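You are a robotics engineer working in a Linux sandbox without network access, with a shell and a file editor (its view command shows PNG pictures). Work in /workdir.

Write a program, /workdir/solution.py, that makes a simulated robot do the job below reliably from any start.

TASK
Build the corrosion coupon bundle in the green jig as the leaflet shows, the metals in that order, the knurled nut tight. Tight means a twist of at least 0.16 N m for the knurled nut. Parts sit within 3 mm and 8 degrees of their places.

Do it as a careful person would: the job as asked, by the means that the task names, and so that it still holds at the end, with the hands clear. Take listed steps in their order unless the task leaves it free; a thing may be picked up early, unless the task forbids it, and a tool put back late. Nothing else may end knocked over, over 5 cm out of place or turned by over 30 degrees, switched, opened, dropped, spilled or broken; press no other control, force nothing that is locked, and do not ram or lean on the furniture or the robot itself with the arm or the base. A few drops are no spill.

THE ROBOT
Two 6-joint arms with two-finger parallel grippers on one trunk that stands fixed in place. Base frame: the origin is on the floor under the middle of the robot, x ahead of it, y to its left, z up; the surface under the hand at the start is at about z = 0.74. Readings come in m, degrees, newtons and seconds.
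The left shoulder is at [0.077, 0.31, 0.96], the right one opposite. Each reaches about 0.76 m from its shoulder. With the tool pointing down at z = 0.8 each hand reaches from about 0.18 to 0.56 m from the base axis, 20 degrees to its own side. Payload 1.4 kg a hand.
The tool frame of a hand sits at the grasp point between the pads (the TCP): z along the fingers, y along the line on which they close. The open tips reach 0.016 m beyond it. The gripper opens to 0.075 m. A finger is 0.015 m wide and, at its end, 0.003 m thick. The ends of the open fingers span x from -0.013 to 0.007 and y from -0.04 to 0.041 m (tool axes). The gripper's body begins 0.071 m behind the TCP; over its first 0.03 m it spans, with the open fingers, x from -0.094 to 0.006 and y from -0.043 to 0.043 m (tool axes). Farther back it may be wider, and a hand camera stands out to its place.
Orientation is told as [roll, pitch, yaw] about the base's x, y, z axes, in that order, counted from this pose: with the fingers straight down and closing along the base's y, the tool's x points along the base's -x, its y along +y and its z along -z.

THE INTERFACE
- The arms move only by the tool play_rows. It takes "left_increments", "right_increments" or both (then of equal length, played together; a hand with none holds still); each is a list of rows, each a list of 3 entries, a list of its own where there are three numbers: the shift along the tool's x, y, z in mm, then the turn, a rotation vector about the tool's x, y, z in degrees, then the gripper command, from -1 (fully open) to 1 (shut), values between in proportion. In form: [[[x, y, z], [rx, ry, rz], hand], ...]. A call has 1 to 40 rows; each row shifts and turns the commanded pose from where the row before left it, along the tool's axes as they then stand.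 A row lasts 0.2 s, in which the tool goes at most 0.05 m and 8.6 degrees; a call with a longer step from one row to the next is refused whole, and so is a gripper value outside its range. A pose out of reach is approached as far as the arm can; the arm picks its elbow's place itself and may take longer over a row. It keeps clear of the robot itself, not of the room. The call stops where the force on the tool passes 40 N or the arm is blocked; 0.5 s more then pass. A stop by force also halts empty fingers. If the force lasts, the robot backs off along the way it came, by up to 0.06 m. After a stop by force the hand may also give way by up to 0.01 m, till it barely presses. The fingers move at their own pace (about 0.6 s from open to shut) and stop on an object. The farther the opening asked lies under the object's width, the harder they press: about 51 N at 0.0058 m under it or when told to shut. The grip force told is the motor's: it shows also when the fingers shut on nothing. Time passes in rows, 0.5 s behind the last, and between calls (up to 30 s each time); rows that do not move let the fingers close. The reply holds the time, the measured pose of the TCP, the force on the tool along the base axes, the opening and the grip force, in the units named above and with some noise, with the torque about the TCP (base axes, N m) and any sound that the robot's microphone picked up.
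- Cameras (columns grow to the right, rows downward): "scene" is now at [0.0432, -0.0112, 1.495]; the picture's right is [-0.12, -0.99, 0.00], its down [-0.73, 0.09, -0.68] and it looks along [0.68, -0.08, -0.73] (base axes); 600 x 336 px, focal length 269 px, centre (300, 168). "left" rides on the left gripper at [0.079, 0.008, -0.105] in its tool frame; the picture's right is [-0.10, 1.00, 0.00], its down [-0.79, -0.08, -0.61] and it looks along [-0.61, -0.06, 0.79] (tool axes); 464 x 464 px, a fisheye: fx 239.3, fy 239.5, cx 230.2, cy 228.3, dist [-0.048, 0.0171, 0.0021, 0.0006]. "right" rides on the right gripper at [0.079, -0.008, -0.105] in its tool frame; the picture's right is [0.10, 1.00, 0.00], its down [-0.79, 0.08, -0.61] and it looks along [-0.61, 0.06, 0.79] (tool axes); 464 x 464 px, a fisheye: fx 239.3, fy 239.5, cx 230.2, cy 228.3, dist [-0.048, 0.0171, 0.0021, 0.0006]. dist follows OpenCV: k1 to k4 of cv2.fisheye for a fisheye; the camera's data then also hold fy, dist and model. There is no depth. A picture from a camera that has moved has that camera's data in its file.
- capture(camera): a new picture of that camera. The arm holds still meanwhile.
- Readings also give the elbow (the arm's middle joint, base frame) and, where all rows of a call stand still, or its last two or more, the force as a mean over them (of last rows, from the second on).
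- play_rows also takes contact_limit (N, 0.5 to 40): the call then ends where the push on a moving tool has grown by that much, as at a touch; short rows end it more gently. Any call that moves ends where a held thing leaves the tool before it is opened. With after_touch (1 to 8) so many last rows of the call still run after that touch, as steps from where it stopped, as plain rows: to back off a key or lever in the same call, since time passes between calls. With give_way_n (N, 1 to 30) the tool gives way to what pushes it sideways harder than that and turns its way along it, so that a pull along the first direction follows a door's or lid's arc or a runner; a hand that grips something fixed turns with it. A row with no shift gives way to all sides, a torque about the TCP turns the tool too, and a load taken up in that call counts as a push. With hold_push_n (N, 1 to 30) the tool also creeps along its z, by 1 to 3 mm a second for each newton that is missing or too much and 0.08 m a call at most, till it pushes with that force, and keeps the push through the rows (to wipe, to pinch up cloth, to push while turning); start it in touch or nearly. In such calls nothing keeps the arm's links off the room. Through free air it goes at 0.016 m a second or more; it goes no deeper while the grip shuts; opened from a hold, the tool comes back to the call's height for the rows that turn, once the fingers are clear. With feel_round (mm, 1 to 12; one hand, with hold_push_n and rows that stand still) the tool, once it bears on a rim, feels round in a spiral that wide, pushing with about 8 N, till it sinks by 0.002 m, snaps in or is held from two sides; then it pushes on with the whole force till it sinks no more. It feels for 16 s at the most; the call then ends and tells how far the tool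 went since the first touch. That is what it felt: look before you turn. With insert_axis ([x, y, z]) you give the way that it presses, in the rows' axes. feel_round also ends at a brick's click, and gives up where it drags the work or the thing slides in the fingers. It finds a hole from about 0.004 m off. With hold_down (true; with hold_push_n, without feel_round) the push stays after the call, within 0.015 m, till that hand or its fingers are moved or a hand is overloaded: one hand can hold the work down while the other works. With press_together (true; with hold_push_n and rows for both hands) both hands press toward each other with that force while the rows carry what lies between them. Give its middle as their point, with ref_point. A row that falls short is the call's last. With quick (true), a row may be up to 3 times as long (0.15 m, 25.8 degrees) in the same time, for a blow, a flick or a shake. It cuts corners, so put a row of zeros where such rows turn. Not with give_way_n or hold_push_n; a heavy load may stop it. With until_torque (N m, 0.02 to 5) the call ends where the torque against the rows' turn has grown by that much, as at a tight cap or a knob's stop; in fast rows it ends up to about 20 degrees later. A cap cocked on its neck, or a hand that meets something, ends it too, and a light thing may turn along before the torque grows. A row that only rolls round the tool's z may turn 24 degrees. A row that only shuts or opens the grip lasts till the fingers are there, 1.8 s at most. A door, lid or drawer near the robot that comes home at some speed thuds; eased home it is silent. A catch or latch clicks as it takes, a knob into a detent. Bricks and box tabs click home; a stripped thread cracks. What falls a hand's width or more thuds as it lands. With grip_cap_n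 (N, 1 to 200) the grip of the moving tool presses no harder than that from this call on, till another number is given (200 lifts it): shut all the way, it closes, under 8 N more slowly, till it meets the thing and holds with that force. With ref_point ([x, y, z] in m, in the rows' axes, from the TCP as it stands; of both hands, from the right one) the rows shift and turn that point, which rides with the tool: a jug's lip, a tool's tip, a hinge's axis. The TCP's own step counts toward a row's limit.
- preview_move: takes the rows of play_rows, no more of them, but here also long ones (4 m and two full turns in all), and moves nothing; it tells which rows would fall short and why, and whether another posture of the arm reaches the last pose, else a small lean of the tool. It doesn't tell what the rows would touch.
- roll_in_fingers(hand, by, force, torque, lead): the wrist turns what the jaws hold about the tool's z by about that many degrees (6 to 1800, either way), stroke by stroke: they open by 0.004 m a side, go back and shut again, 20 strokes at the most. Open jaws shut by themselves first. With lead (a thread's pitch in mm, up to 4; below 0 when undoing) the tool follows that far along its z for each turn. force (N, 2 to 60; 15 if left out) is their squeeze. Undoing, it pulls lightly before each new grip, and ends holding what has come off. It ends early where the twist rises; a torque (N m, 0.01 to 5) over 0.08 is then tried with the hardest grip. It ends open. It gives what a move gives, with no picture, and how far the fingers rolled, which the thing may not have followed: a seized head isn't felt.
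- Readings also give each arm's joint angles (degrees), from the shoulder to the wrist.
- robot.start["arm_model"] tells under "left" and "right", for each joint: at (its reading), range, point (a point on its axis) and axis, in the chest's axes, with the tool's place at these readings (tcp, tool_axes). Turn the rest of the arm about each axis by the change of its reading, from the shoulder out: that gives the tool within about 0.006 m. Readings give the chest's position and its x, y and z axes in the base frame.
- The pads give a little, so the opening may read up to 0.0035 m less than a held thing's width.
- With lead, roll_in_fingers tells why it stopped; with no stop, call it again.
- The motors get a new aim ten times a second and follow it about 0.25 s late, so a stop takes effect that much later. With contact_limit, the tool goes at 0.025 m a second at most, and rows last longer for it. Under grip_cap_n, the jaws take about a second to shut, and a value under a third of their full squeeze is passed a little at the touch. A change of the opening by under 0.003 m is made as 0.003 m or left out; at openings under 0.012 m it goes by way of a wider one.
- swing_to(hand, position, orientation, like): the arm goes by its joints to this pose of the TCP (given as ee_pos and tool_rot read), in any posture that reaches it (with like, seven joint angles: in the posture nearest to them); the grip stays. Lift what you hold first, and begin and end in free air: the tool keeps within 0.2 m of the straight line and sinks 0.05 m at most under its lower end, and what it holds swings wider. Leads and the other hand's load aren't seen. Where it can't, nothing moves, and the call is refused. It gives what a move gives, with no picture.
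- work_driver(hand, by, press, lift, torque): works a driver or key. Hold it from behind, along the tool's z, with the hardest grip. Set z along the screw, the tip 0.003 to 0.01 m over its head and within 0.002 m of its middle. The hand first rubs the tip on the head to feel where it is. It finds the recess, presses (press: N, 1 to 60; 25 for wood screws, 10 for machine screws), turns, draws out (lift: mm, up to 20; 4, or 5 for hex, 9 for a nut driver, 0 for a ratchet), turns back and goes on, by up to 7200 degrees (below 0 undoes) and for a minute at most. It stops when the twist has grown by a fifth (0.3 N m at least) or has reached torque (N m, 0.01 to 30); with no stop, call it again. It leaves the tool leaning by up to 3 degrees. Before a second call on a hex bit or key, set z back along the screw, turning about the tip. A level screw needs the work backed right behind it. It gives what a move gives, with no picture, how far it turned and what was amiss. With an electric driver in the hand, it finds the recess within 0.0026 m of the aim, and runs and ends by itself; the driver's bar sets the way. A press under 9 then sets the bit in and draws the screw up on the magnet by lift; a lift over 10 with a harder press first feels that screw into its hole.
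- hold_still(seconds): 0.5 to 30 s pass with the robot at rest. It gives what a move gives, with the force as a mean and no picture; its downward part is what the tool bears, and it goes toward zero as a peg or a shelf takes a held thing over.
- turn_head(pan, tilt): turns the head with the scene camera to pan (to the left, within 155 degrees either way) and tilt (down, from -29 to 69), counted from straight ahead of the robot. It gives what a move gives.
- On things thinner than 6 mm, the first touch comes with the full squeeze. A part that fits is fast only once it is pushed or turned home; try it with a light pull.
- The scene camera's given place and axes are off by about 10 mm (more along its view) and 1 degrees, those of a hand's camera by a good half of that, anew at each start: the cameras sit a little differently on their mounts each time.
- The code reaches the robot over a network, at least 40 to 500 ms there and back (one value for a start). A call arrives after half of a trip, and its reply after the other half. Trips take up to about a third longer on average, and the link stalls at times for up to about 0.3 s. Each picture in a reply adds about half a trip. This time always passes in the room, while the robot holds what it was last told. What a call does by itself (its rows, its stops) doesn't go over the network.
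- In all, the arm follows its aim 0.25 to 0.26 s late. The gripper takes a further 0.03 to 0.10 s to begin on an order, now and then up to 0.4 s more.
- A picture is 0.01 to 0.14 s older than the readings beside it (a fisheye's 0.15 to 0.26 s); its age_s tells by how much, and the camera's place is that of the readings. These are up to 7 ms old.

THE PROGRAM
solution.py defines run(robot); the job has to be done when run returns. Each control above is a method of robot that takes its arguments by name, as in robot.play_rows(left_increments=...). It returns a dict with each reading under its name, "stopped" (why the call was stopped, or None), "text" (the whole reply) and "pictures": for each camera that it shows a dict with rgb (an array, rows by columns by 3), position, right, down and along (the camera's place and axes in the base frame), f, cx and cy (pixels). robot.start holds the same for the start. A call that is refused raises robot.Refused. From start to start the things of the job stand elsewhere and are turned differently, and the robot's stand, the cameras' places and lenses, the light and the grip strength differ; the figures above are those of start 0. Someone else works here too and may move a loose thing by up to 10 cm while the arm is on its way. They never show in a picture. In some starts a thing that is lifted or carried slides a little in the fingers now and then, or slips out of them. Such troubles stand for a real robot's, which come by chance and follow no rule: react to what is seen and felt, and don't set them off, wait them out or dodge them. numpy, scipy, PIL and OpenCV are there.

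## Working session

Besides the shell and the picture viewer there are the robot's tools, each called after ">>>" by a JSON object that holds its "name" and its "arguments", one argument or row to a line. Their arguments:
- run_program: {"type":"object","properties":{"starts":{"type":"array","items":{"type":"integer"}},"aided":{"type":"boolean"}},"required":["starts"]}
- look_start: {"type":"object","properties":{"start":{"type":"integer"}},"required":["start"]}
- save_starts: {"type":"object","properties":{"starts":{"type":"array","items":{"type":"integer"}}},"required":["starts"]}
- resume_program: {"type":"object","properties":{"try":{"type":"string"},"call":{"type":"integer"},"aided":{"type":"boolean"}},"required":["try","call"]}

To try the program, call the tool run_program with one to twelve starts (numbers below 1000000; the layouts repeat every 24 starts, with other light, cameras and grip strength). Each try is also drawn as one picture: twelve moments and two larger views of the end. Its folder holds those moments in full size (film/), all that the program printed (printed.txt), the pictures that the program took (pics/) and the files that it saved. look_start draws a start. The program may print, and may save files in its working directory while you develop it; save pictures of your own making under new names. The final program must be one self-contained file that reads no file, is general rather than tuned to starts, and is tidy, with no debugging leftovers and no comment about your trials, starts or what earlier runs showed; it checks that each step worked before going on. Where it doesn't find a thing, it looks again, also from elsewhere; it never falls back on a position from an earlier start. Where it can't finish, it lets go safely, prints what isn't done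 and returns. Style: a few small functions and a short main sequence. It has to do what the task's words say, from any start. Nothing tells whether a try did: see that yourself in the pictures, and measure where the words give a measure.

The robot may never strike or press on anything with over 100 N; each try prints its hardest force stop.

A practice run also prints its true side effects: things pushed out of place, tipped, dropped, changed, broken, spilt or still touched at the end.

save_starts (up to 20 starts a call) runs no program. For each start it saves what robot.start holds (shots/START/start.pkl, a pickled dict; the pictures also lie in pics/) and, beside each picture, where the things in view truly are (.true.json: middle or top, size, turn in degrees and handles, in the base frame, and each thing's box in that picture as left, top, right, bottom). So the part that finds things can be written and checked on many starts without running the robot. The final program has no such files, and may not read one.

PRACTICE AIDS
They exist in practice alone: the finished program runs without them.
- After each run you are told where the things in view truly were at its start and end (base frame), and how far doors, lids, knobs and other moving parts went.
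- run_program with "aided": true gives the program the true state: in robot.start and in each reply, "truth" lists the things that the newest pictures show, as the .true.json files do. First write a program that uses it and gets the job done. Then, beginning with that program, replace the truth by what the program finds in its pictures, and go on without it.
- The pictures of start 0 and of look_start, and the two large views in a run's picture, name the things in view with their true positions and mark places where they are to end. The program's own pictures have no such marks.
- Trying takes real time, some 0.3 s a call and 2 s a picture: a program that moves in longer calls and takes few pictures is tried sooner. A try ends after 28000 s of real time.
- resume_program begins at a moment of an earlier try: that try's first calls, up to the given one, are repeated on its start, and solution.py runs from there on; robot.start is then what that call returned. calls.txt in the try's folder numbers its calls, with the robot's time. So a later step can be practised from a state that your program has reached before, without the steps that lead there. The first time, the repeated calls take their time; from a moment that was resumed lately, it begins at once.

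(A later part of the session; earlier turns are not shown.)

View /workdir/v/a.png

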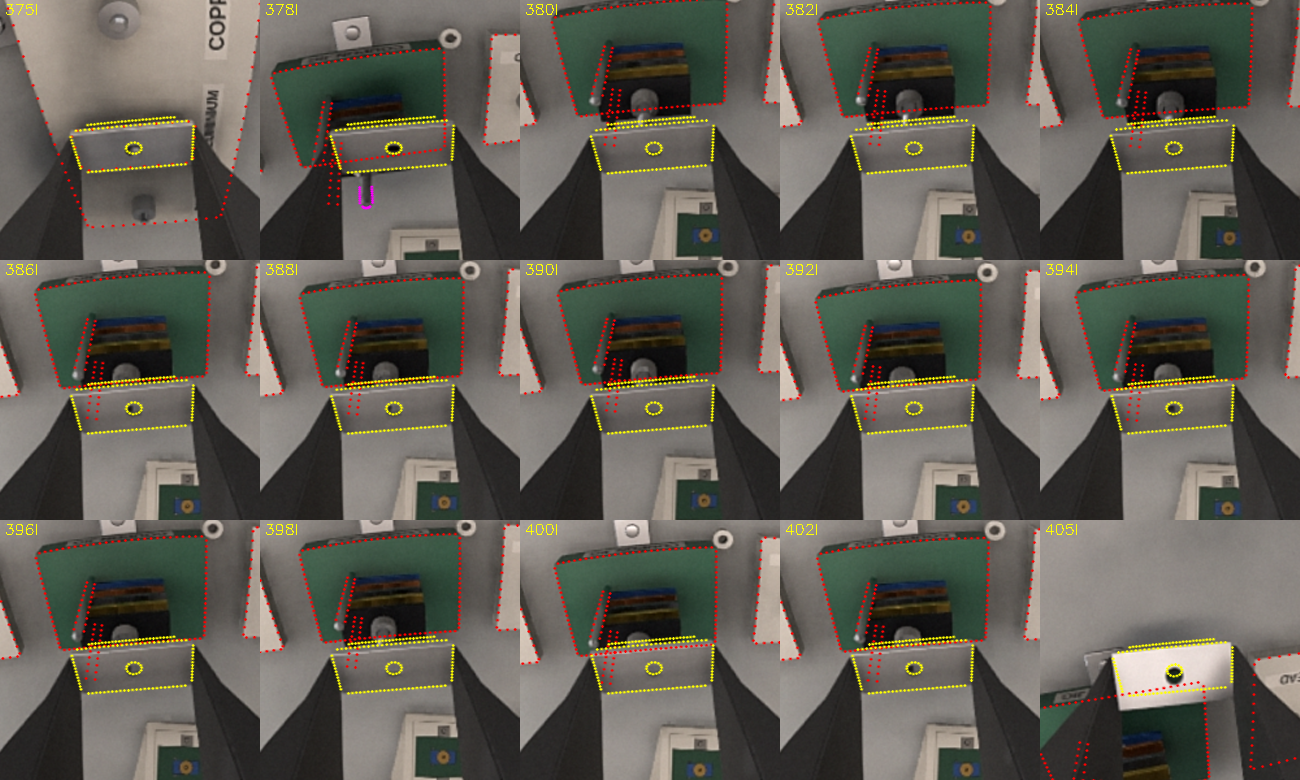

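```bash
cd /workdir && wc -l src/*.py && cat src/p1_geometry.py src/p2_kit.py
```

```text
  111 src/dev.py
  288 src/p1_geometry.py
  133 src/p2_kit.py
  332 src/p3_arm.py
  216 src/p4_parts.py
  109 src/p4b_search.py
  478 src/p5_task.py
  184 src/p6_nut.py
 1851 total
from collections import namedtuple
from itertools import islice, product

import cv2
import numpy as np
from scipy.linalg import block_diag
from scipy.ndimage import gaussian_filter1d
from scipy.spatial.transform import Rotation

MM = 1e-3
DEG = np.pi / 180
TABLE_Z = 0.74
GLARE = 245
UP = np.array([0.0, 0.0, 1.0])


class Trouble(Exception):
    """A step that cannot be finished."""


class Mislaid(Trouble):
    """A part is not where it was thought to be."""


# ---------------------------------------------------------------- geometry

def pose(R=None, p=(0, 0, 0)):
    T = np.eye(4)
    if R is not None:
        T[:3, :3] = R
    T[:3, 3] = p
    return T


def turn(vector):
    return cv2.Rodrigues(np.asarray(vector, float))[0]


def turn_of(R):
    return Rotation.from_matrix(R).as_rotvec()


def inv(T):
    return pose(T[:3, :3].T, -T[:3, :3].T @ T[:3, 3])


def apply(T, points):
    return np.asarray(points, float) @ T[:3, :3].T + T[:3, 3]


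def shifted(T, by):
    return pose(T[:3, :3], T[:3, 3] + by)


def nudged(T, x):
    """T shifted by x[:3] and turned about its own origin by x[3:6]."""
    return pose(turn(x[3:6]) @ T[:3, :3], T[:3, 3] + x[:3])


def gap(A, B):
    """The nudge that takes pose B to pose A."""
    return np.r_[A[:3, 3] - B[:3, 3], turn_of(A[:3, :3] @ B[:3, :3].T)]


def unit(v):
    return v / (np.linalg.norm(v, axis=-1, keepdims=True) + 1e-12)


def heading(angle):
    return np.array([np.cos(angle), np.sin(angle), 0.0])


def yaw_of(P):
    return np.arctan2(P[1, 0], P[0, 0])


def upright(place, yaw=0.0):
    return pose(turn(UP * yaw), place)


def wrap(angle, period=2 * np.pi):
    return (angle + period / 2) % period - period / 2


def tool_axes(yaw, lean, roll=0.0):
    """Fingers leaning from straight down towards the heading yaw."""
    return turn(UP * yaw) @ turn([0, -lean, 0]) @ turn(UP * roll) @ np.diag([-1.0, 1.0, -1.0])


# ---------------------------------------------------------------- pictures

class View:
    """A picture, its lens and the pose T of its camera."""

    def __init__(self, picture):
        self.rgb = np.asarray(picture["rgb"], np.float32)
        axes = np.array([picture["right"], picture["down"], picture["along"]], float).T
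        self.T = pose(Rotation.from_matrix(axes).as_matrix(), picture["position"])
        self.f = np.array([picture["f"], picture.get("fy", picture["f"])])
        self.c = np.array([picture["cx"], picture["cy"]])
        self.k = picture.get("dist")
        self.free = np.ones(self.rgb.shape[:2], np.uint8)
        if self.k is not None:
            v, u = np.indices(self.free.shape)
            self.free[np.hypot(u - self.c[0], v - self.c[1]) > 1.04 * self.f[0]] = 0
        self.free[:3] = self.free[-3:] = self.free[:, :3] = self.free[:, -3:] = 0

    def stretch(self, angle):
        a, k = angle * angle, self.k
        return 1 + a * (k[0] + a * (k[1] + a * (k[2] + a * k[3])))

    def lens(self, X):
        if self.k is None:
            return X[..., :2] / np.maximum(X[..., 2:], 1e-3) * self.f + self.c
        r = np.hypot(X[..., 0], X[..., 1]) + 1e-12
        angle = np.minimum(np.arctan2(r, X[..., 2]), 1.6)
        return X[..., :2] * (angle * self.stretch(angle) / r)[..., None] * self.f + self.c

    def pixels(self, points, T=None):
        return self.lens(apply(inv(self.T if T is None else T), points))

    def rays(self, uv):
        m = (np.asarray(uv, float) - self.c) / self.f
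        depth = np.ones(m.shape[:-1] + (1,))
        if self.k is not None:
            angle = radius = np.linalg.norm(m, axis=-1, keepdims=True) + 1e-12
            for _ in range(6):
                angle = radius / self.stretch(angle)
            m, depth = m * np.sin(angle) / radius, np.cos(angle)
        return unit(np.concatenate([m, depth], -1)) @ self.T[:3, :3].T

    def on_level(self, uv, z):
        rays = self.rays(uv)
        return self.T[:3, 3] + rays * (z - self.T[2, 3]) / np.minimum(rays[..., 2:], -1e-3)

    def sample(self, uv, image=None, how=cv2.INTER_LINEAR):
        image = self.rgb if image is None else image
        flat = np.asarray(uv, np.float32).reshape(-1, 2)
        padded = np.resize(flat, (len(flat) // 512 + 1, 512, 2))
        values = cv2.remap(image, padded, None, how).reshape((-1,) + image.shape[2:])
        return values[:len(flat)].reshape(np.shape(uv)[:-1] + image.shape[2:])

    def shows(self, uv):
        return self.sample(uv, self.free, cv2.INTER_NEAREST) > 0

    def hide(self, points, margin=3):
        """Leave out of use the part of the picture behind the hull of these points."""
        hull = cv2.convexHull(np.round(self.pixels(points)).astype(np.int32))
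        cv2.fillConvexPoly(self.free, hull, 0)
        cv2.polylines(self.free, [hull], True, 0, 2 * margin)


# An outline is an array of edge samples: a point and the edge's direction there.

def line(a, b, n, trim=0.06):
    a, b = np.asarray(a, float), np.asarray(b, float)
    points = a + np.linspace(trim, 1 - trim, n)[:, None] * (b - a)
    return np.stack([points, np.tile(unit(b - a), (n, 1))], 1)


def loop(corners, z, spacing):
    pairs = zip(corners, np.roll(corners, -1, 0))
    return np.vstack([line([*a, z], [*b, z], max(3, int(np.linalg.norm(b - a) / spacing)), 0.12 / max(1, np.linalg.norm(b - a) / 0.025))
                      for a, b in pairs])


def arc(centre, radius, n, middle=0.0, span=2 * np.pi):
    a = middle + span * ((np.arange(n) + 0.5) / n - 0.5)
    out = np.c_[np.cos(a), np.sin(a), 0 * a]
    return np.stack([np.asarray(centre) + radius * out, np.cross(UP, out)], 1)


def flanks(foot, top, radius, eye, n):
    """The two sides of a cylinder as seen from eye."""
    side = radius * unit(np.cross(np.subtract(top, foot), np.subtract(foot, eye)))
    return np.vstack([line(foot - side, top - side, n, 0), line(top + side, foot + side, n, 0)])


def placed(T, outline):
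    return np.stack([apply(T, outline[:, 0]), outline[:, 1] @ T[:3, :3].T], 1)


def rectangle(x0, x1, y0, y1):
    return np.array([(x0, y0), (x1, y0), (x1, y1), (x0, y1)], float)


def drawn(view, outline):
    """Pixels of an outline and the normals to it in the picture."""
    uv = view.pixels(outline[:, 0])
    along = unit(view.pixels(outline[:, 0] + 1e-4 * outline[:, 1]) - uv)
    return uv, np.c_[-along[:, 1], along[:, 0]]


def find_edges(view, uv, normals, reach):
    """Per sample: distance along the normal to the best edge, its strength, its step in brightness."""
    steps = np.arange(-reach - 2, reach + 2.01, 0.5)
    along = np.c_[normals[:, 1], -normals[:, 0]]
    spots = uv[:, None] + steps[:, None] * normals[:, None]
    profile = sum(view.sample(spots + k * along[:, None]) for k in (-0.8, 0, 0.8)) / 3
    slope = 2 * gaussian_filter1d(profile, 1.2, axis=1, order=1)
    size = np.linalg.norm(slope, axis=2)
    peak = np.zeros(size.shape)
    peak[:, 4:-4] = (size[:, 4:-4] >= size[:, 5:-3]) & (size[:, 4:-4] > size[:, 3:-5])
    peak *= size * np.exp(-0.5 * (steps / (0.7 * reach)) ** 2)
    rows, best = np.arange(len(uv)), np.clip(peak.argmax(1), 1, len(steps) - 2)
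    a, b, c = (size[rows, best + k] for k in (-1, 0, 1))
    distance = steps[best] + 0.25 * (a - c) / np.minimum(a - 2 * b + c, -1e-6)
    return distance, b * (peak[rows, best] > 0), slope[rows, best].sum(1) / (np.sqrt(3) * b + 1e-6)


def fit_edges(shots, spread, x=None, reaches=(4, 3, 2, 2), faint=4.0):
    """Fit parameters x (prior: 0 +- spread) so that outlines lie on the pictures' edges.

    shots: pairs of a view and a function from x to the outline in the view's frame.
    Returns x, its covariance and the share of the samples that lie on an edge (of those not lost in glare).
    """
    n = len(spread)
    x = np.r_[np.zeros(n) if x is None else x, 0.0]
    spread = np.r_[spread, 0.15]
    for reach in reaches:
        rows, errors, weights, glare = [], [], [], []
        for view, outline_of in shots:
            uv, normals = drawn(view, outline_of(x[:n]))
            seen = view.shows(uv)
            if not seen.any():
                continue
            uv, normals = uv[seen], normals[seen]
            distance, strength, step = find_edges(view, uv, normals, reach)
            moves = [((view.pixels(outline_of(x[:n] + d)[seen, 0]) - uv) * normals).sum(1) / 1e-3
                     for d in np.diag(spread[:n]) * 1e-3]
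            rows.append(np.array(moves + [step * spread[n]]).T)
            errors.append(distance - step * x[n])
            weights.append(strength ** 2 / (strength ** 2 + (2 * faint) ** 2) * (strength > faint))
            glare.append(view.sample([uv - 1.5 * normals, uv + 1.5 * normals]).min((0, 2)) > GLARE)
        if not rows:
            return x[:n], np.diag(spread[:n] ** 2), 0.0
        J, error, weight = np.vstack(rows), np.concatenate(errors), np.concatenate(weights)
        dx = np.zeros(n + 1)
        for width in reach * np.array([0.6, 0.4, 0.3, 0.2, 0.2]):
            w = weight / (1 + ((error - J @ dx) / width) ** 2) ** 2 / 0.4 ** 2
            H = J.T @ (J * w[:, None]) + np.eye(n + 1)
            dx = np.linalg.solve(H, J.T @ (w * error) - x / spread)
        x = x + dx * spread
    on_edge = (np.abs(error - J @ dx) < 0.7) & (weight > 0)
    share = on_edge.mean() / max(0.5, np.mean(on_edge | ~np.concatenate(glare)))
    return x[:n], (np.linalg.inv(H) * np.outer(spread, spread))[:n, :n], share


def edge_maps(view, blur, where=1):
    """For eight directions of the normal, how much of an edge lies near each pixel."""
    smooth = cv2.GaussianBlur(view.rgb, (0, 0), 0.8)
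    gx, gy = cv2.Sobel(smooth, cv2.CV_32F, 1, 0), cv2.Sobel(smooth, cv2.CV_32F, 0, 1)
    maps = []
    for a in np.arange(8) * np.pi / 8:
        c, s = np.float32(np.cos(a)), np.float32(np.sin(a))
        m = np.linalg.norm(gx * c + gy * s, axis=2) - 1.5 * np.linalg.norm(gy * c - gx * s, axis=2)
        m = np.clip(m / 80, 0, 1) * view.free * where
        maps.append(cv2.GaussianBlur(m, (0, 0), blur) - cv2.GaussianBlur(m, (0, 0), 4 * blur))
    return np.array(maps)


def on_edges(view, maps, outline, pivot, nudges):
    """How well an outline lies on the edge maps after each of these nudges about a pivot."""
    normals = drawn(view, outline)[1]
    bins = np.round(np.arctan2(normals[:, 1], normals[:, 0]) / (np.pi / 8)).astype(int) % 8
    turns = Rotation.from_rotvec(-nudges[:, 3:]).as_matrix()
    uv = view.pixels((outline[:, 0] - pivot) @ turns + (pivot + nudges[:, :3])[:, None])
    uv = np.clip(np.round(uv).astype(int), 0, np.array(view.free.shape[::-1]) - 1)
    return maps[bins, uv[..., 1], uv[..., 0]].mean(1)


def search_pose(view, outline, spread, blurs=(4.0, 2.0, 1.0)):
    """The nudge of the camera, within about spread, that best lays an outline on the picture."""
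    outline = outline[view.shows(view.pixels(outline[:, 0]))]
    if len(outline) < 10:
        return np.zeros(6)
    outline = outline[::max(1, len(outline) // 150)]
    random, best = np.random.default_rng(0), np.zeros((1, 6))
    for level, blur in enumerate(blurs):
        maps = edge_maps(view, blur)
        for step in range(3):
            first = level == step == 0
            width = 1.0 if first else 0.35 * 0.72 ** (3 * level + step)
            tries = best[random.integers(len(best), size=3000 if first else 700)]
            tries = np.vstack([best, tries + random.normal(size=tries.shape) * spread * width])
            score = on_edges(view, maps, outline, view.T[:3, 3], -tries) * (1 - 0.004 * ((tries / spread) ** 2).sum(1))
            best = tries[np.argsort(-score)[:24 if level == 0 else 8]]
    return best[0]


# ---------------------------------------------------------------- the kit
# Kit frame: the origin is on the table under the jig's pocket, x away from the robot, y to its left.

TABLE_DEPTH = 0.59
JIG = rectangle(-40, 40, -55, 55) * MM
JIG_TOP = 20 * MM
RACKS = [rectangle(-45.7, 45.5, 89, 381) * MM, rectangle(-45.7, 45.5, -277, -93) * MM]
RACK_TOP = 14 * MM
PINS = np.array([[-16, -20.7, 0], [16, -20.7, 0]]) * MM
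PIN_TOP = 90 * MM
POCKET = np.array([heading(k * np.pi / 3)[:2] for k in range(6)]) * 7.85 * MM
PLATE = rectangle(-12.7, 12.7, -25.5, 25.5) * MM
COUPON_PEGS = [np.array([6, 119 + 58 * k, 24]) * MM for k in range(5)]
END_PLATE_PEGS = [np.array([6, -185 - 58 * k, 24]) * MM for k in range(2)]
PEGS = COUPON_PEGS + END_PLATE_PEGS
ROD_STAND = np.array([6, -125, 3]) * MM
POCKET_FLOOR = 8 * MM
ROD_TOP = 102 * MM
THREAD_START = 95.5 * MM
NUT_SEAT = 90.5 * MM


def box(corners, top, bottom=0.0):
    return [[*corners.min(0)[:2], bottom], [*corners.max(0)[:2], top]]


class Kit:
    """The fixed jig and racks, the parts that lie about, those built in so far and those not found again."""

    def __init__(self):
        self.loose, self.built, self.lost = [], [], []
        self.pegs, self.first_views = PEGS, []

    def covers(self, place):
        """Whether this place of the table lies under the jig, a rack or one of their screw tabs."""
        for corners in [JIG] + RACKS:
            x, y = np.abs(place[:2] - corners.mean(0)) - np.ptp(corners, axis=0) / 2
            if max(x, y) < 2 * MM or (x < 20 * MM and abs(place[1] - corners[:, 1].mean()) < 10 * MM):
                return True
        return False

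    def explains(self, part, P):
        """Whether what looks like this part at P is only another known part, a peg or the rod's stand."""
        known = [other.middle() for other in self.loose + self.built if other is not part and other.kind == part.kind]
        if part.kind == "ring":
            known += [peg - UP * z * MM for peg in PEGS for z in (0, 6)] + [ROD_STAND + UP * 0.007]
        return any(np.linalg.norm(part.middle(P) - place) < 7 * MM for place in known)

    def boxes(self, but):
        """The lower and upper corners of boxes round everything on the table but these parts."""
        square = rectangle(-1, 1, -1, 1) * MM
        boxes = [box(JIG, JIG_TOP)] + [box(rack, RACK_TOP) for rack in RACKS]
        boxes += [box(square * [62, 9] + [0, corners[:, 1].mean()], 4 * MM) for corners in [JIG] + RACKS]
        boxes += [box(square * 2.3 + pin[:2], PIN_TOP) for pin in PINS]
        boxes += [box(square * half + peg[:2], peg[2] + top * MM) for peg in PEGS for half, top in ((6, 0), (2, 5))]
        for part in self.loose + self.built:
            if part not in but:
                hull = apply(part.P, part.hull())
                boxes.append(box(hull, hull[:, 2].max(), hull[:, 2].min() * (part in self.loose)))
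        return np.array(boxes)[:, :1], np.array(boxes)[:, 1:]

    def clearance(self, points, but=()):
        """The least distance of the points from anything on the table, below 0 if inside."""
        low, high = self.boxes(but)
        outside = np.maximum(low - points, points - high)
        return (np.linalg.norm(np.maximum(outside, 0), axis=2) + np.minimum(outside.max(2), 0)).min()

    def afloat(self, part, P):
        """How far a part at P is from the table and all on it; below 0 if it is sunk into something."""
        hull = apply(P, part.hull())
        for hole, top in ((ROD_STAND[:2], RACK_TOP), (0, JIG_TOP)):
            inside = np.linalg.norm(hull[:, :2] - hole, axis=1) < 10 * MM
            hull[inside, 2] = np.maximum(hull[inside, 2], top)
        return min(self.clearance(hull, [part]), hull[:, 2].min())

    def drop(self, points, but=()):
        """How far the points can sink before one meets the table or what is on it; below 0 if they are too low."""
        low, high = self.boxes(but)
        over = (np.maximum(low - points, points - high)[..., :2] < MM).all(2)
        return (points[:, 2] - (over * high[..., 2]).max(0)).min()

    def in_sight(self, part, eye):
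        """Whether nothing on the table stands between the eye and the top of a part."""
        alike = [other for other in self.loose if np.linalg.norm((other.P - part.P)[:3, 3]) < 10 * MM]
        return self.clearance(np.linspace(apply(part.P, UP * part.height), eye, 60)[1:], alike) > 1.5 * MM

    def mask(self, view, part):
        """Leave out of use what stands higher than a part and may hide it."""
        middle = part.middle()
        for (low,), (high,) in zip(*self.boxes([part])):
            low, high = np.maximum(low, middle - [0.07, 0.07, -0.004]), np.minimum(high, middle + 0.07)
            if (low < high).all():
                view.hide(np.array(list(product(*zip(low, high)))), 1)

    def outline(self, eye):
        edges = [loop(JIG, JIG_TOP, 4 * MM)] + [loop(rack, RACK_TOP, 7 * MM) for rack in RACKS]
        edges += [flanks(pin + UP * 0.028, pin + UP * 0.084, 2.5 * MM, eye, 10) for pin in PINS]
        edges += [loop(PLATE[:, ::-1] + peg[:2], peg[2] + 3 * MM, 6 * MM) for peg in self.pegs]
        for side in (-1, 1):
            if side * eye[1] > 0.085:
                edges.append(line([-0.04, side * 0.055, 0], [0.04, side * 0.055, 0], 12))
        outline = np.vstack(edges)
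        return outline[np.linalg.norm(outline[:, 0] - eye, axis=1) < max(0.33, 2 * eye[2])]


def green_spots(view):
    """Centres of green patches, the largest first, each with its area in pixels."""
    rgb = cv2.GaussianBlur(view.rgb, (0, 0), 1)
    rgb = rgb / np.median(rgb[rgb.max(2) > 70], axis=0)
    green = (rgb[..., 1] > 1.5 * rgb[..., 0]) & (rgb[..., 1] > 1.12 * rgb[..., 2]) & (rgb[..., 1] > 0.25)
    green = cv2.morphologyEx(green.astype(np.uint8) * view.free, cv2.MORPH_CLOSE, np.ones((3, 3)))
    _, _, stats, centres = cv2.connectedComponentsWithStats(green)
    return [(centres[k], stats[k, 4]) for k in 1 + np.argsort(-stats[1:, 4])]


def kit_in_scene(view, kit):
    """The kit's pose in the frame of the view, or None."""
    def outline_at(x):
        return placed(pose(turn(UP * x[2]), [x[0], x[1], 0]), outline)

    outline = kit.outline(np.array([-0.45, 0, 0.75]))
    maps = edge_maps(view, 1.0).max(0)
    best = (0.3, None)
    for centre, area in green_spots(view)[:3]:
        spot = view.on_level(centre, JIG_TOP)
        tries = [np.array([spot[0] + dx, spot[1], yaw * DEG]) for dx in (-0.004, 0, 0.004, 0.008) for yaw in range(-180, 180)]
        first = max(tries, key=lambda x: view.sample(view.pixels(outline_at(x)[:, 0]), maps).mean())
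        x, _, share = fit_edges([(view, lambda x: outline_at(first + x))], [0.01, 0.01, 0.05], reaches=(3, 2, 2))
        if area > 100 and share > best[0]:
            best = (share, first + x)
    return None if best[1] is None else pose(turn(UP * best[1][2]), [*best[1][:2], 0])
```

```bash
cd /workdir && cat src/p3_arm.py
```

```text
# ---------------------------------------------------------------- the arms

JOINTS = [0, 1, 3, 4, 5, 6]
WIDE = 0.075
CRUISE = 0.15
FRICTION = np.array([0.15, 0.4, 0.6, 0.65, 0.55, 0.6]) * DEG
BACK_OFF = np.array([0.9, 0, 0, 0, 1.6, 2.0]) * DEG
MARGIN = np.array([3, 3, 18, 5, 5, 5]) * DEG
STRAIGHT_ELBOW = 22 * DEG
TRUNK_ROOM = 0.185
HAND_EXTREMES = np.array([(0, 0, 15), (107, 0, -122), (88, 0, -137), (-97, 0, -90), (0, 0, -200)]) * MM
FINGER = np.array([(7.37, 14.91, -31.4), (7.13, 7.51, -13.27), (6.93, 2.69, 14.34),
                   (6.29, 0.35, 14.58), (-4.85, -0.23, 12.6), (-33.3, 1.1, -18.76)]) * MM


class Chain:
    """The nominal kinematics of one arm; frame takes the base frame to the kit's."""

    def __init__(self, start, side):
        model, chest = start["arm_model"][side], np.array(start["chest position"])
        self.zero = np.radians(model["at"])[JOINTS]
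        self.low, self.high = np.radians(model["range"])[JOINTS].T
        self.low[2] = STRAIGHT_ELBOW
        self.points = np.array(model["point"])[JOINTS] + chest
        self.axes = unit(np.array(model["axis"])[JOINTS])
        self.tool = pose(Rotation.from_matrix(np.array(model["tool_axes"]).T).as_matrix(), model["tcp"] + chest)
        self.frame = pose(None, -TABLE_Z * UP)

    def forward(self, q):
        """The tool's pose and its Jacobian."""
        R, p = self.frame[:3, :3], self.frame[:3, 3]
        axes, points = np.empty((2, 6, 3))
        for k in range(6):
            axes[k], points[k] = R @ self.axes[k], R @ self.points[k] + p
            R = R @ turn(self.axes[k] * (q[k] - self.zero[k]))
            p = points[k] - R @ self.points[k]
        T = pose(R, p) @ self.tool
        return T, np.vstack([np.cross(axes, T[:3, 3] - points).T, axes.T])

    def inverse(self, T, q, margin=MARGIN, turning=0.5):
        """The joints that bring the tool nearest to T, and by how much it then misses."""
        weight = np.repeat([1, turning], 3)
        low, high = self.low + margin, self.high - margin
        q = np.clip(q, low, high)
        for _ in range(40):
            now, J = self.forward(q)
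            miss, J = gap(T, now) * weight, J * weight[:, None]
            pull = J.T @ miss
            J[:, ((q >= high) & (pull > 0)) | ((q <= low) & (pull < 0))] = 0
            step = np.linalg.solve(J.T @ J + 2e-5 * np.eye(6), J.T @ miss)
            if np.abs(step).max() < 3e-5:
                break
            q = np.clip(q + step * min(1, 0.4 / np.abs(step).max()), low, high)
        return q, np.linalg.norm(miss)


class Errors:
    """How far the tool truly is from its reading: a Gaussian process that learns from pictures."""

    def __init__(self):
        self.samples, self.values, self.noises = [], [], []

    @staticmethod
    def features(q, T, J, travel):
        whole = np.eye(6)
        whole[:3, 3:] = np.cross(np.eye(3), T[:3, 3]).T
        steady = np.hstack([J * 2.2 * DEG, whole * [0.015, 0.015, 0.003, 0.003, 0.003, 0.015]])
        smooth = np.hstack([J * 0.5 * DEG, np.diag([1, 1, 1, 3, 3, 3]) * MM])
        return q, travel, steady, smooth, J * 0.2 * DEG

    @staticmethod
    def kernel(these, those):
        a, b = [[np.array(column) for column in zip(*samples)] for samples in (these, those)]
        near = np.exp(-0.5 * ((a[0][:, None] - b[0]) ** 2).sum(2) / 0.8 ** 2)
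        lately = np.exp(-np.abs(a[1][:, None] - b[1]) / 2.0)
        steady, smooth, drift = (np.vstack(x) @ np.vstack(y).T for x, y in zip(a[2:], b[2:]))
        return steady + smooth * np.kron(near, np.ones((6, 6))) + drift * np.kron(lately, np.ones((6, 6)))

    def learn(self, sample, value, noise):
        for kept, new in ((self.samples, sample), (self.values, value), (self.noises, noise)):
            kept.append(new)
            del kept[12:-30]
        self.weights = np.linalg.inv(self.kernel(self.samples, self.samples) + block_diag(*self.noises))
        self.gains = self.weights @ np.concatenate(self.values)

    def mean(self, sample):
        return self.kernel([sample], self.samples) @ self.gains if self.samples else np.zeros(6)

    def spread(self, sample):
        covariance = self.kernel([sample], [sample])
        if self.samples:
            cross = self.kernel([sample], self.samples)
            covariance = covariance - cross @ self.weights @ cross.T
        return np.sqrt(np.abs(np.diag(covariance)))


def finger_outline(opening):
    """The fingers' silhouette as their own camera sees it, in the tool frame."""
    edges = []
    for side in (-1, 1):
        corners = (FINGER + [0, opening / 2, 0]) * [1, side, 1]
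        edges += [line(corners[k], corners[k + 1], n, trim)
                  for k, (n, trim) in enumerate([(10, 0.12), (10, 0.12), (3, 0.35), (4, 0.25), (14, 0.1)])]
    return np.vstack(edges)


def finger_corners(opening):
    """Corners of convex pieces that make up the two fingers, in the tool frame."""
    cuts = [(14.6, -5, 2.7), (-13, -28, 7.5), (-31, -46, 15), (-52, -75, 25), (-71, -94, 25)]
    cuts = np.array([[(7, 0, z), (7, thick, z), (far, 3, z), (far, 0, z)] for z, far, thick in cuts]) * MM
    cuts[..., 1] += opening / 2
    return [np.vstack(cuts[k:k + 2]) * [1, side, 1] for side in (-1, 1) for k in range(4)]


def hand_points(opening):
    """Points on the fingers, the gripper's body and its camera, in the tool frame."""
    body = np.array([(x, y, z) for z in (-69, -110) for x, y in rectangle(-97, 10, -62, 62)]) * MM
    camera = np.array([(x, y, z) for y in (-24, 24) for x, z in ((10, -95), (88, -97), (107, -122), (88, -137))]) * MM
    points = []
    for corners in finger_corners(opening) + [body, camera]:
        rims = np.vstack(np.linspace(corners.reshape(2, 4, 3), np.roll(corners.reshape(2, 4, 3), 1, 1), 10).swapaxes(1, 2))
        points.append(np.vstack(np.linspace(rims[:, 0], rims[:, 1], 8)))
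    return np.vstack(points)


class Arm:
    """One arm with its camera. Poses are true poses of the tool in the kit frame."""

    def __init__(self, robot, side, kit):
        self.robot, self.side, self.kit = robot, side, kit
        self.sign = 1 if side == "left" else -1
        self.chain, self.errors = Chain(robot.start, side), Errors()
        self.q, self.travel = self.chain.zero, 0.0
        self.read(robot.start)
        self.aim, self.lag = self.q.copy(), None
        self.opening, self.held, self.grip, self.span = self.width, None, None, None
        self.mount = inv(self.reading) @ View(robot.start["pictures"][side]).T
        self.home = np.array([-35, 0, 85, 84, 90, -35]) * DEG

    def read(self, reply):
        self.reply = reply
        axes = Rotation.from_euler("xyz", reply[self.side + "_tool_rot"], degrees=True).as_matrix()
        self.reading = pose(axes @ tool_axes(0, 0), reply[self.side + "_ee_pos"])
        q = np.radians(reply[self.side + "_joint angles"])[JOINTS]
        q = self.chain.inverse(self.chain.frame @ self.reading, q, -MARGIN / 3)[0]
        self.travel += np.abs(q - self.q).max()
        self.q, self.width = q, reply[self.side + "_width"]

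    @property
    def push(self):
        """The upward force on the tool, friction included."""
        return self.reply[self.side + "_contact_force"][2]

    def sample(self, q):
        return self.errors.features(q, *self.chain.forward(q), self.travel)

    def pose_at(self, q):
        return nudged(self.chain.forward(q)[0], self.errors.mean(self.sample(q)))

    @property
    def T(self):
        return self.pose_at(self.q)

    def solve(self, T, q=None, margin=MARGIN, turning=0.5):
        """The joint readings at which the tool is nearest to T, and by how much it then misses."""
        q = self.q if q is None else q
        for _ in range(3):
            q, miss = self.chain.inverse(nudged(T, -self.errors.mean(self.sample(q))), q, margin, turning)
        return q, miss

    def reaches(self, T, margin=MARGIN):
        from_trunk = np.linalg.norm(apply(inv(self.chain.frame) @ T, HAND_EXTREMES)[:, :2], axis=1).min()
        return from_trunk > TRUNK_ROOM and self.solve(T, self.home, margin)[1] < 0.5 * MM

    def bearing(self, place):
        """The heading from the shoulder to a place."""
        x, y, _ = place - apply(self.chain.frame, self.chain.points[0])
        return np.arctan2(y, x)

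    def over_table(self, x, y, z, yaw, lean):
        """A pose given in the base frame, with y and yaw (degrees) counted to this arm's own side."""
        return self.chain.frame @ pose(tool_axes(self.sign * yaw * DEG, lean * DEG), [x, self.sign * y, TABLE_Z + z])

    def rows(self, aims, step):
        """Rows that lead the command through these joint positions."""
        rows, q, here = [], self.aim, self.chain.forward(self.aim)[0]
        grip = float(np.clip(1 - 2 * self.opening / WIDE, -1, 1))
        for aim in aims:
            ways = np.array([self.chain.forward(q + s * (aim - q))[1] @ (aim - q) for s in (0, 0.5, 1)])
            n = max(np.linalg.norm(ways[:, :3], axis=1).max() / step, np.linalg.norm(ways[:, 3:], axis=1).max() / (8.3 * DEG))
            for between in np.linspace(q, aim, int(n) + 2)[1:]:
                there = self.chain.forward(between)[0]
                move, here = inv(here) @ there, there
                rows.append((between, [(move[:3, 3] / MM).tolist(), (turn_of(move[:3, :3]) / DEG).tolist(), grip]))
            q = aim
        return rows

    def play(self, aims, step=0.035, rest=0, **options):
        """Command these joint positions in turn; False if the robot broke the move off."""
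        aims = [np.clip(aim, self.chain.low + DEG, self.chain.high - DEG) for aim in aims]
        rows = self.rows(aims + (aims or [self.aim])[-1:] * rest, step)
        for first in range(0, len(rows), 40):
            joints, chunk = zip(*rows[first:first + 40])
            self.read(self.robot.play_rows(**{self.side + "_increments": list(chunk)}, **options))
            broken_off = self.reply["stopped"] or "as far as the arm can" in self.reply["text"]
            self.aim = self.q.copy() if broken_off else joints[-1]
            if broken_off: note("BROKEN OFF", self.reply["stopped"] or self.reply["text"][-400:], self.T[:3, 3] / MM, self.q / DEG)  #DEV
            if self.held and not self.grips(self.span):
                note("LOST", self.held.name, self.width / MM, self.T[:3, 3] / MM)  #DEV
                raise Mislaid(f"the {self.held.name} slipped from the fingers")
            if broken_off:
                return False
        return True

    def grips(self, span):
        return abs(self.width + 1.5 * MM - span) < 2.5 * MM

    def set_opening(self, opening, **options):
        self.opening = opening
        self.play([], rest=1, **options)

    def move(self, T, height=CRUISE):
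        """Travel to T in free air, with the tool at this height on the way, or higher if it is stopped there."""
        if not any(self.play(self.way_to(T, height + more), rest=2) for more in (0, 0.06)):
            raise Trouble(f"the {self.side} arm was stopped on its way")
        self.aim = self.q + np.clip(self.aim - self.q, -1.6 * FRICTION, 1.6 * FRICTION)
        self.lag = None

    def go_home(self):
        if np.abs(self.q - self.home).max() > 5 * DEG:
            self.move(self.pose_at(self.home))

    def way_to(self, T, height):
        here, goal = self.T, self.solve(T, self.solve(T, self.home)[0], turning=0.05)[0]
        raised = [self.solve(shifted(A, UP * s * max(0, height - A[2, 3])), q, turning=0.05)[0]
                  for A, q in ((here, self.q), (T, goal)) for s in (0.5, 1)]
        way = [raised[0]]
        for q in np.linspace(raised[1], raised[3], 5):
            A = self.pose_at(q)
            way.append(q if A[2, 3] > height - 0.005 else self.solve(shifted(A, UP * (height - A[2, 3])), q, turning=0.05)[0])
        return [q for q in way + [raised[2]] if np.abs(q - self.q).max() > DEG] + [goal]

    def settle(self, T, lift=0.015):
        """Come to T from above, each joint always from the same side, so that its friction lag repeats."""
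        q = self.solve(T, margin=MARGIN / 2)[0]
        up = self.solve(shifted(T, UP * lift), q, MARGIN / 2, 0.1)[0] - q
        first = self.lag is None
        if first:
            self.lag = np.where(BACK_OFF > 0, -1, np.clip(up / (2 * DEG), -1, 1)) * FRICTION
        aim = q - self.lag
        self.play([self.aim + up * (self.T[2, 3] < T[2, 3] + lift / 2), aim + up - BACK_OFF, aim + up - BACK_OFF / 2]
                  + list(np.linspace(aim + up, aim, 6)), 0.012, rest=2)
        self.lag += (self.q - self.aim - self.lag) * (0.9 if first else 0.5)

    def shift(self, by, step=0.005, **options):
        """Move the command along a straight line."""
        T, n = self.T, int(np.linalg.norm(by) / 0.015) + 1
        joints = [self.q]
        for k in range(1, n + 1):
            joints.append(self.solve(shifted(T, np.multiply(by, k / n)), joints[-1], MARGIN / 2)[0])
        return self.play([self.aim + q - self.q for q in joints[1:]], step, **options)

    def touch_down(self, most, free_push):
        """Lower the hand in small steps till something bears it; free_push is what it reads in free air."""
        limit = np.clip(free_push, 1, 3) + 3
        for _ in range(round(most / 0.002)):
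            if self.push < limit:
                self.shift(-UP * 0.002, 0.002)
        touches = self.push >= limit
        if self.push > limit + 12:
            self.shift(UP * 0.001)
        return touches

    def snap(self):
        """A picture from the hand, with the hand itself masked."""
        view = View(self.robot.capture(camera=self.side)["pictures"][self.side])
        view.T = self.mount
        view.bare = view.free.copy()
        for corners in finger_corners(self.width):
            view.hide(corners)
        view.hide(np.array([(x, y, z) for x, z in ((0.009, -0.065), (0.02, -0.15)) for y in (-0.06, 0, 0.06)]))
        view.T = self.T @ self.mount
        keep(self, view)  #DEV
        return view

    def look(self):
        view = self.snap()
        self.locate(view)
        return view

    def calibrate(self):
        """Find how the camera sits on the hand from pictures of the fingers at two openings."""
        shots = []
        for opening in (0.02, WIDE):
            self.opening = opening
            self.play([], rest=6)
            view = self.snap()
            view.T, view.free = self.mount, view.bare
            shots.append((view, finger_outline(self.width)))
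        spread = np.array([4, 4, 4, 7, 7, 7]) * MM
        x = search_pose(view, shots[-1][1], spread)
        x, _, share = fit_edges([(view, lambda x, edges=edges: placed(self.mount @ inv(nudged(self.mount, x)), edges))
                                 for view, edges in shots], spread, x)
        note("mount", round(share, 2), x / MM)  #DEV
        if share > 0.7:
            self.mount = nudged(self.mount, x)
        return share > 0.7

    def locate(self, view):
        """Set the view's pose by the kit's edges and learn the arm's error from it, if enough of them show and fit."""
        sample = self.sample(self.q)
        T, spread = self.T, self.errors.spread(sample) + np.array([1, 1, 1, 5, 5, 5]) * MM
        outline = self.kit.outline(view.T[:3, 3])
        seen = view.shows(view.pixels(outline[:, 0])).sum()
        if seen < 40:
            return
        for search in range(3 if seen > 110 else 1):
            view.T = T @ self.mount
            if search or spread[:3].max() > 4 * MM:
                view.T = nudged(view.T, search_pose(view, outline, spread * max(1, search)))
            first = view.T @ inv(self.mount)
            outline = self.kit.outline(view.T[:3, 3])
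            x, covariance, share = fit_edges([(view, lambda x: placed(first @ inv(nudged(first, x)), outline))], spread)
            note("locate", search, round(share, 2), seen, gap(nudged(first, x), T) / MM, spread[:3] / MM, np.sqrt(np.diag(covariance))[:3] / MM)  #DEV
            if share > 0.55:
                floor = np.diag(np.array([0.1, 0.1, 0.1, 1, 1, 1]) * MM) ** 2
                self.errors.learn(sample, gap(nudged(first, x), self.chain.forward(self.q)[0]), 4 * covariance + floor)
                break
        view.T = self.T @ self.mount
        keep(self, view, outline)  #DEV
```

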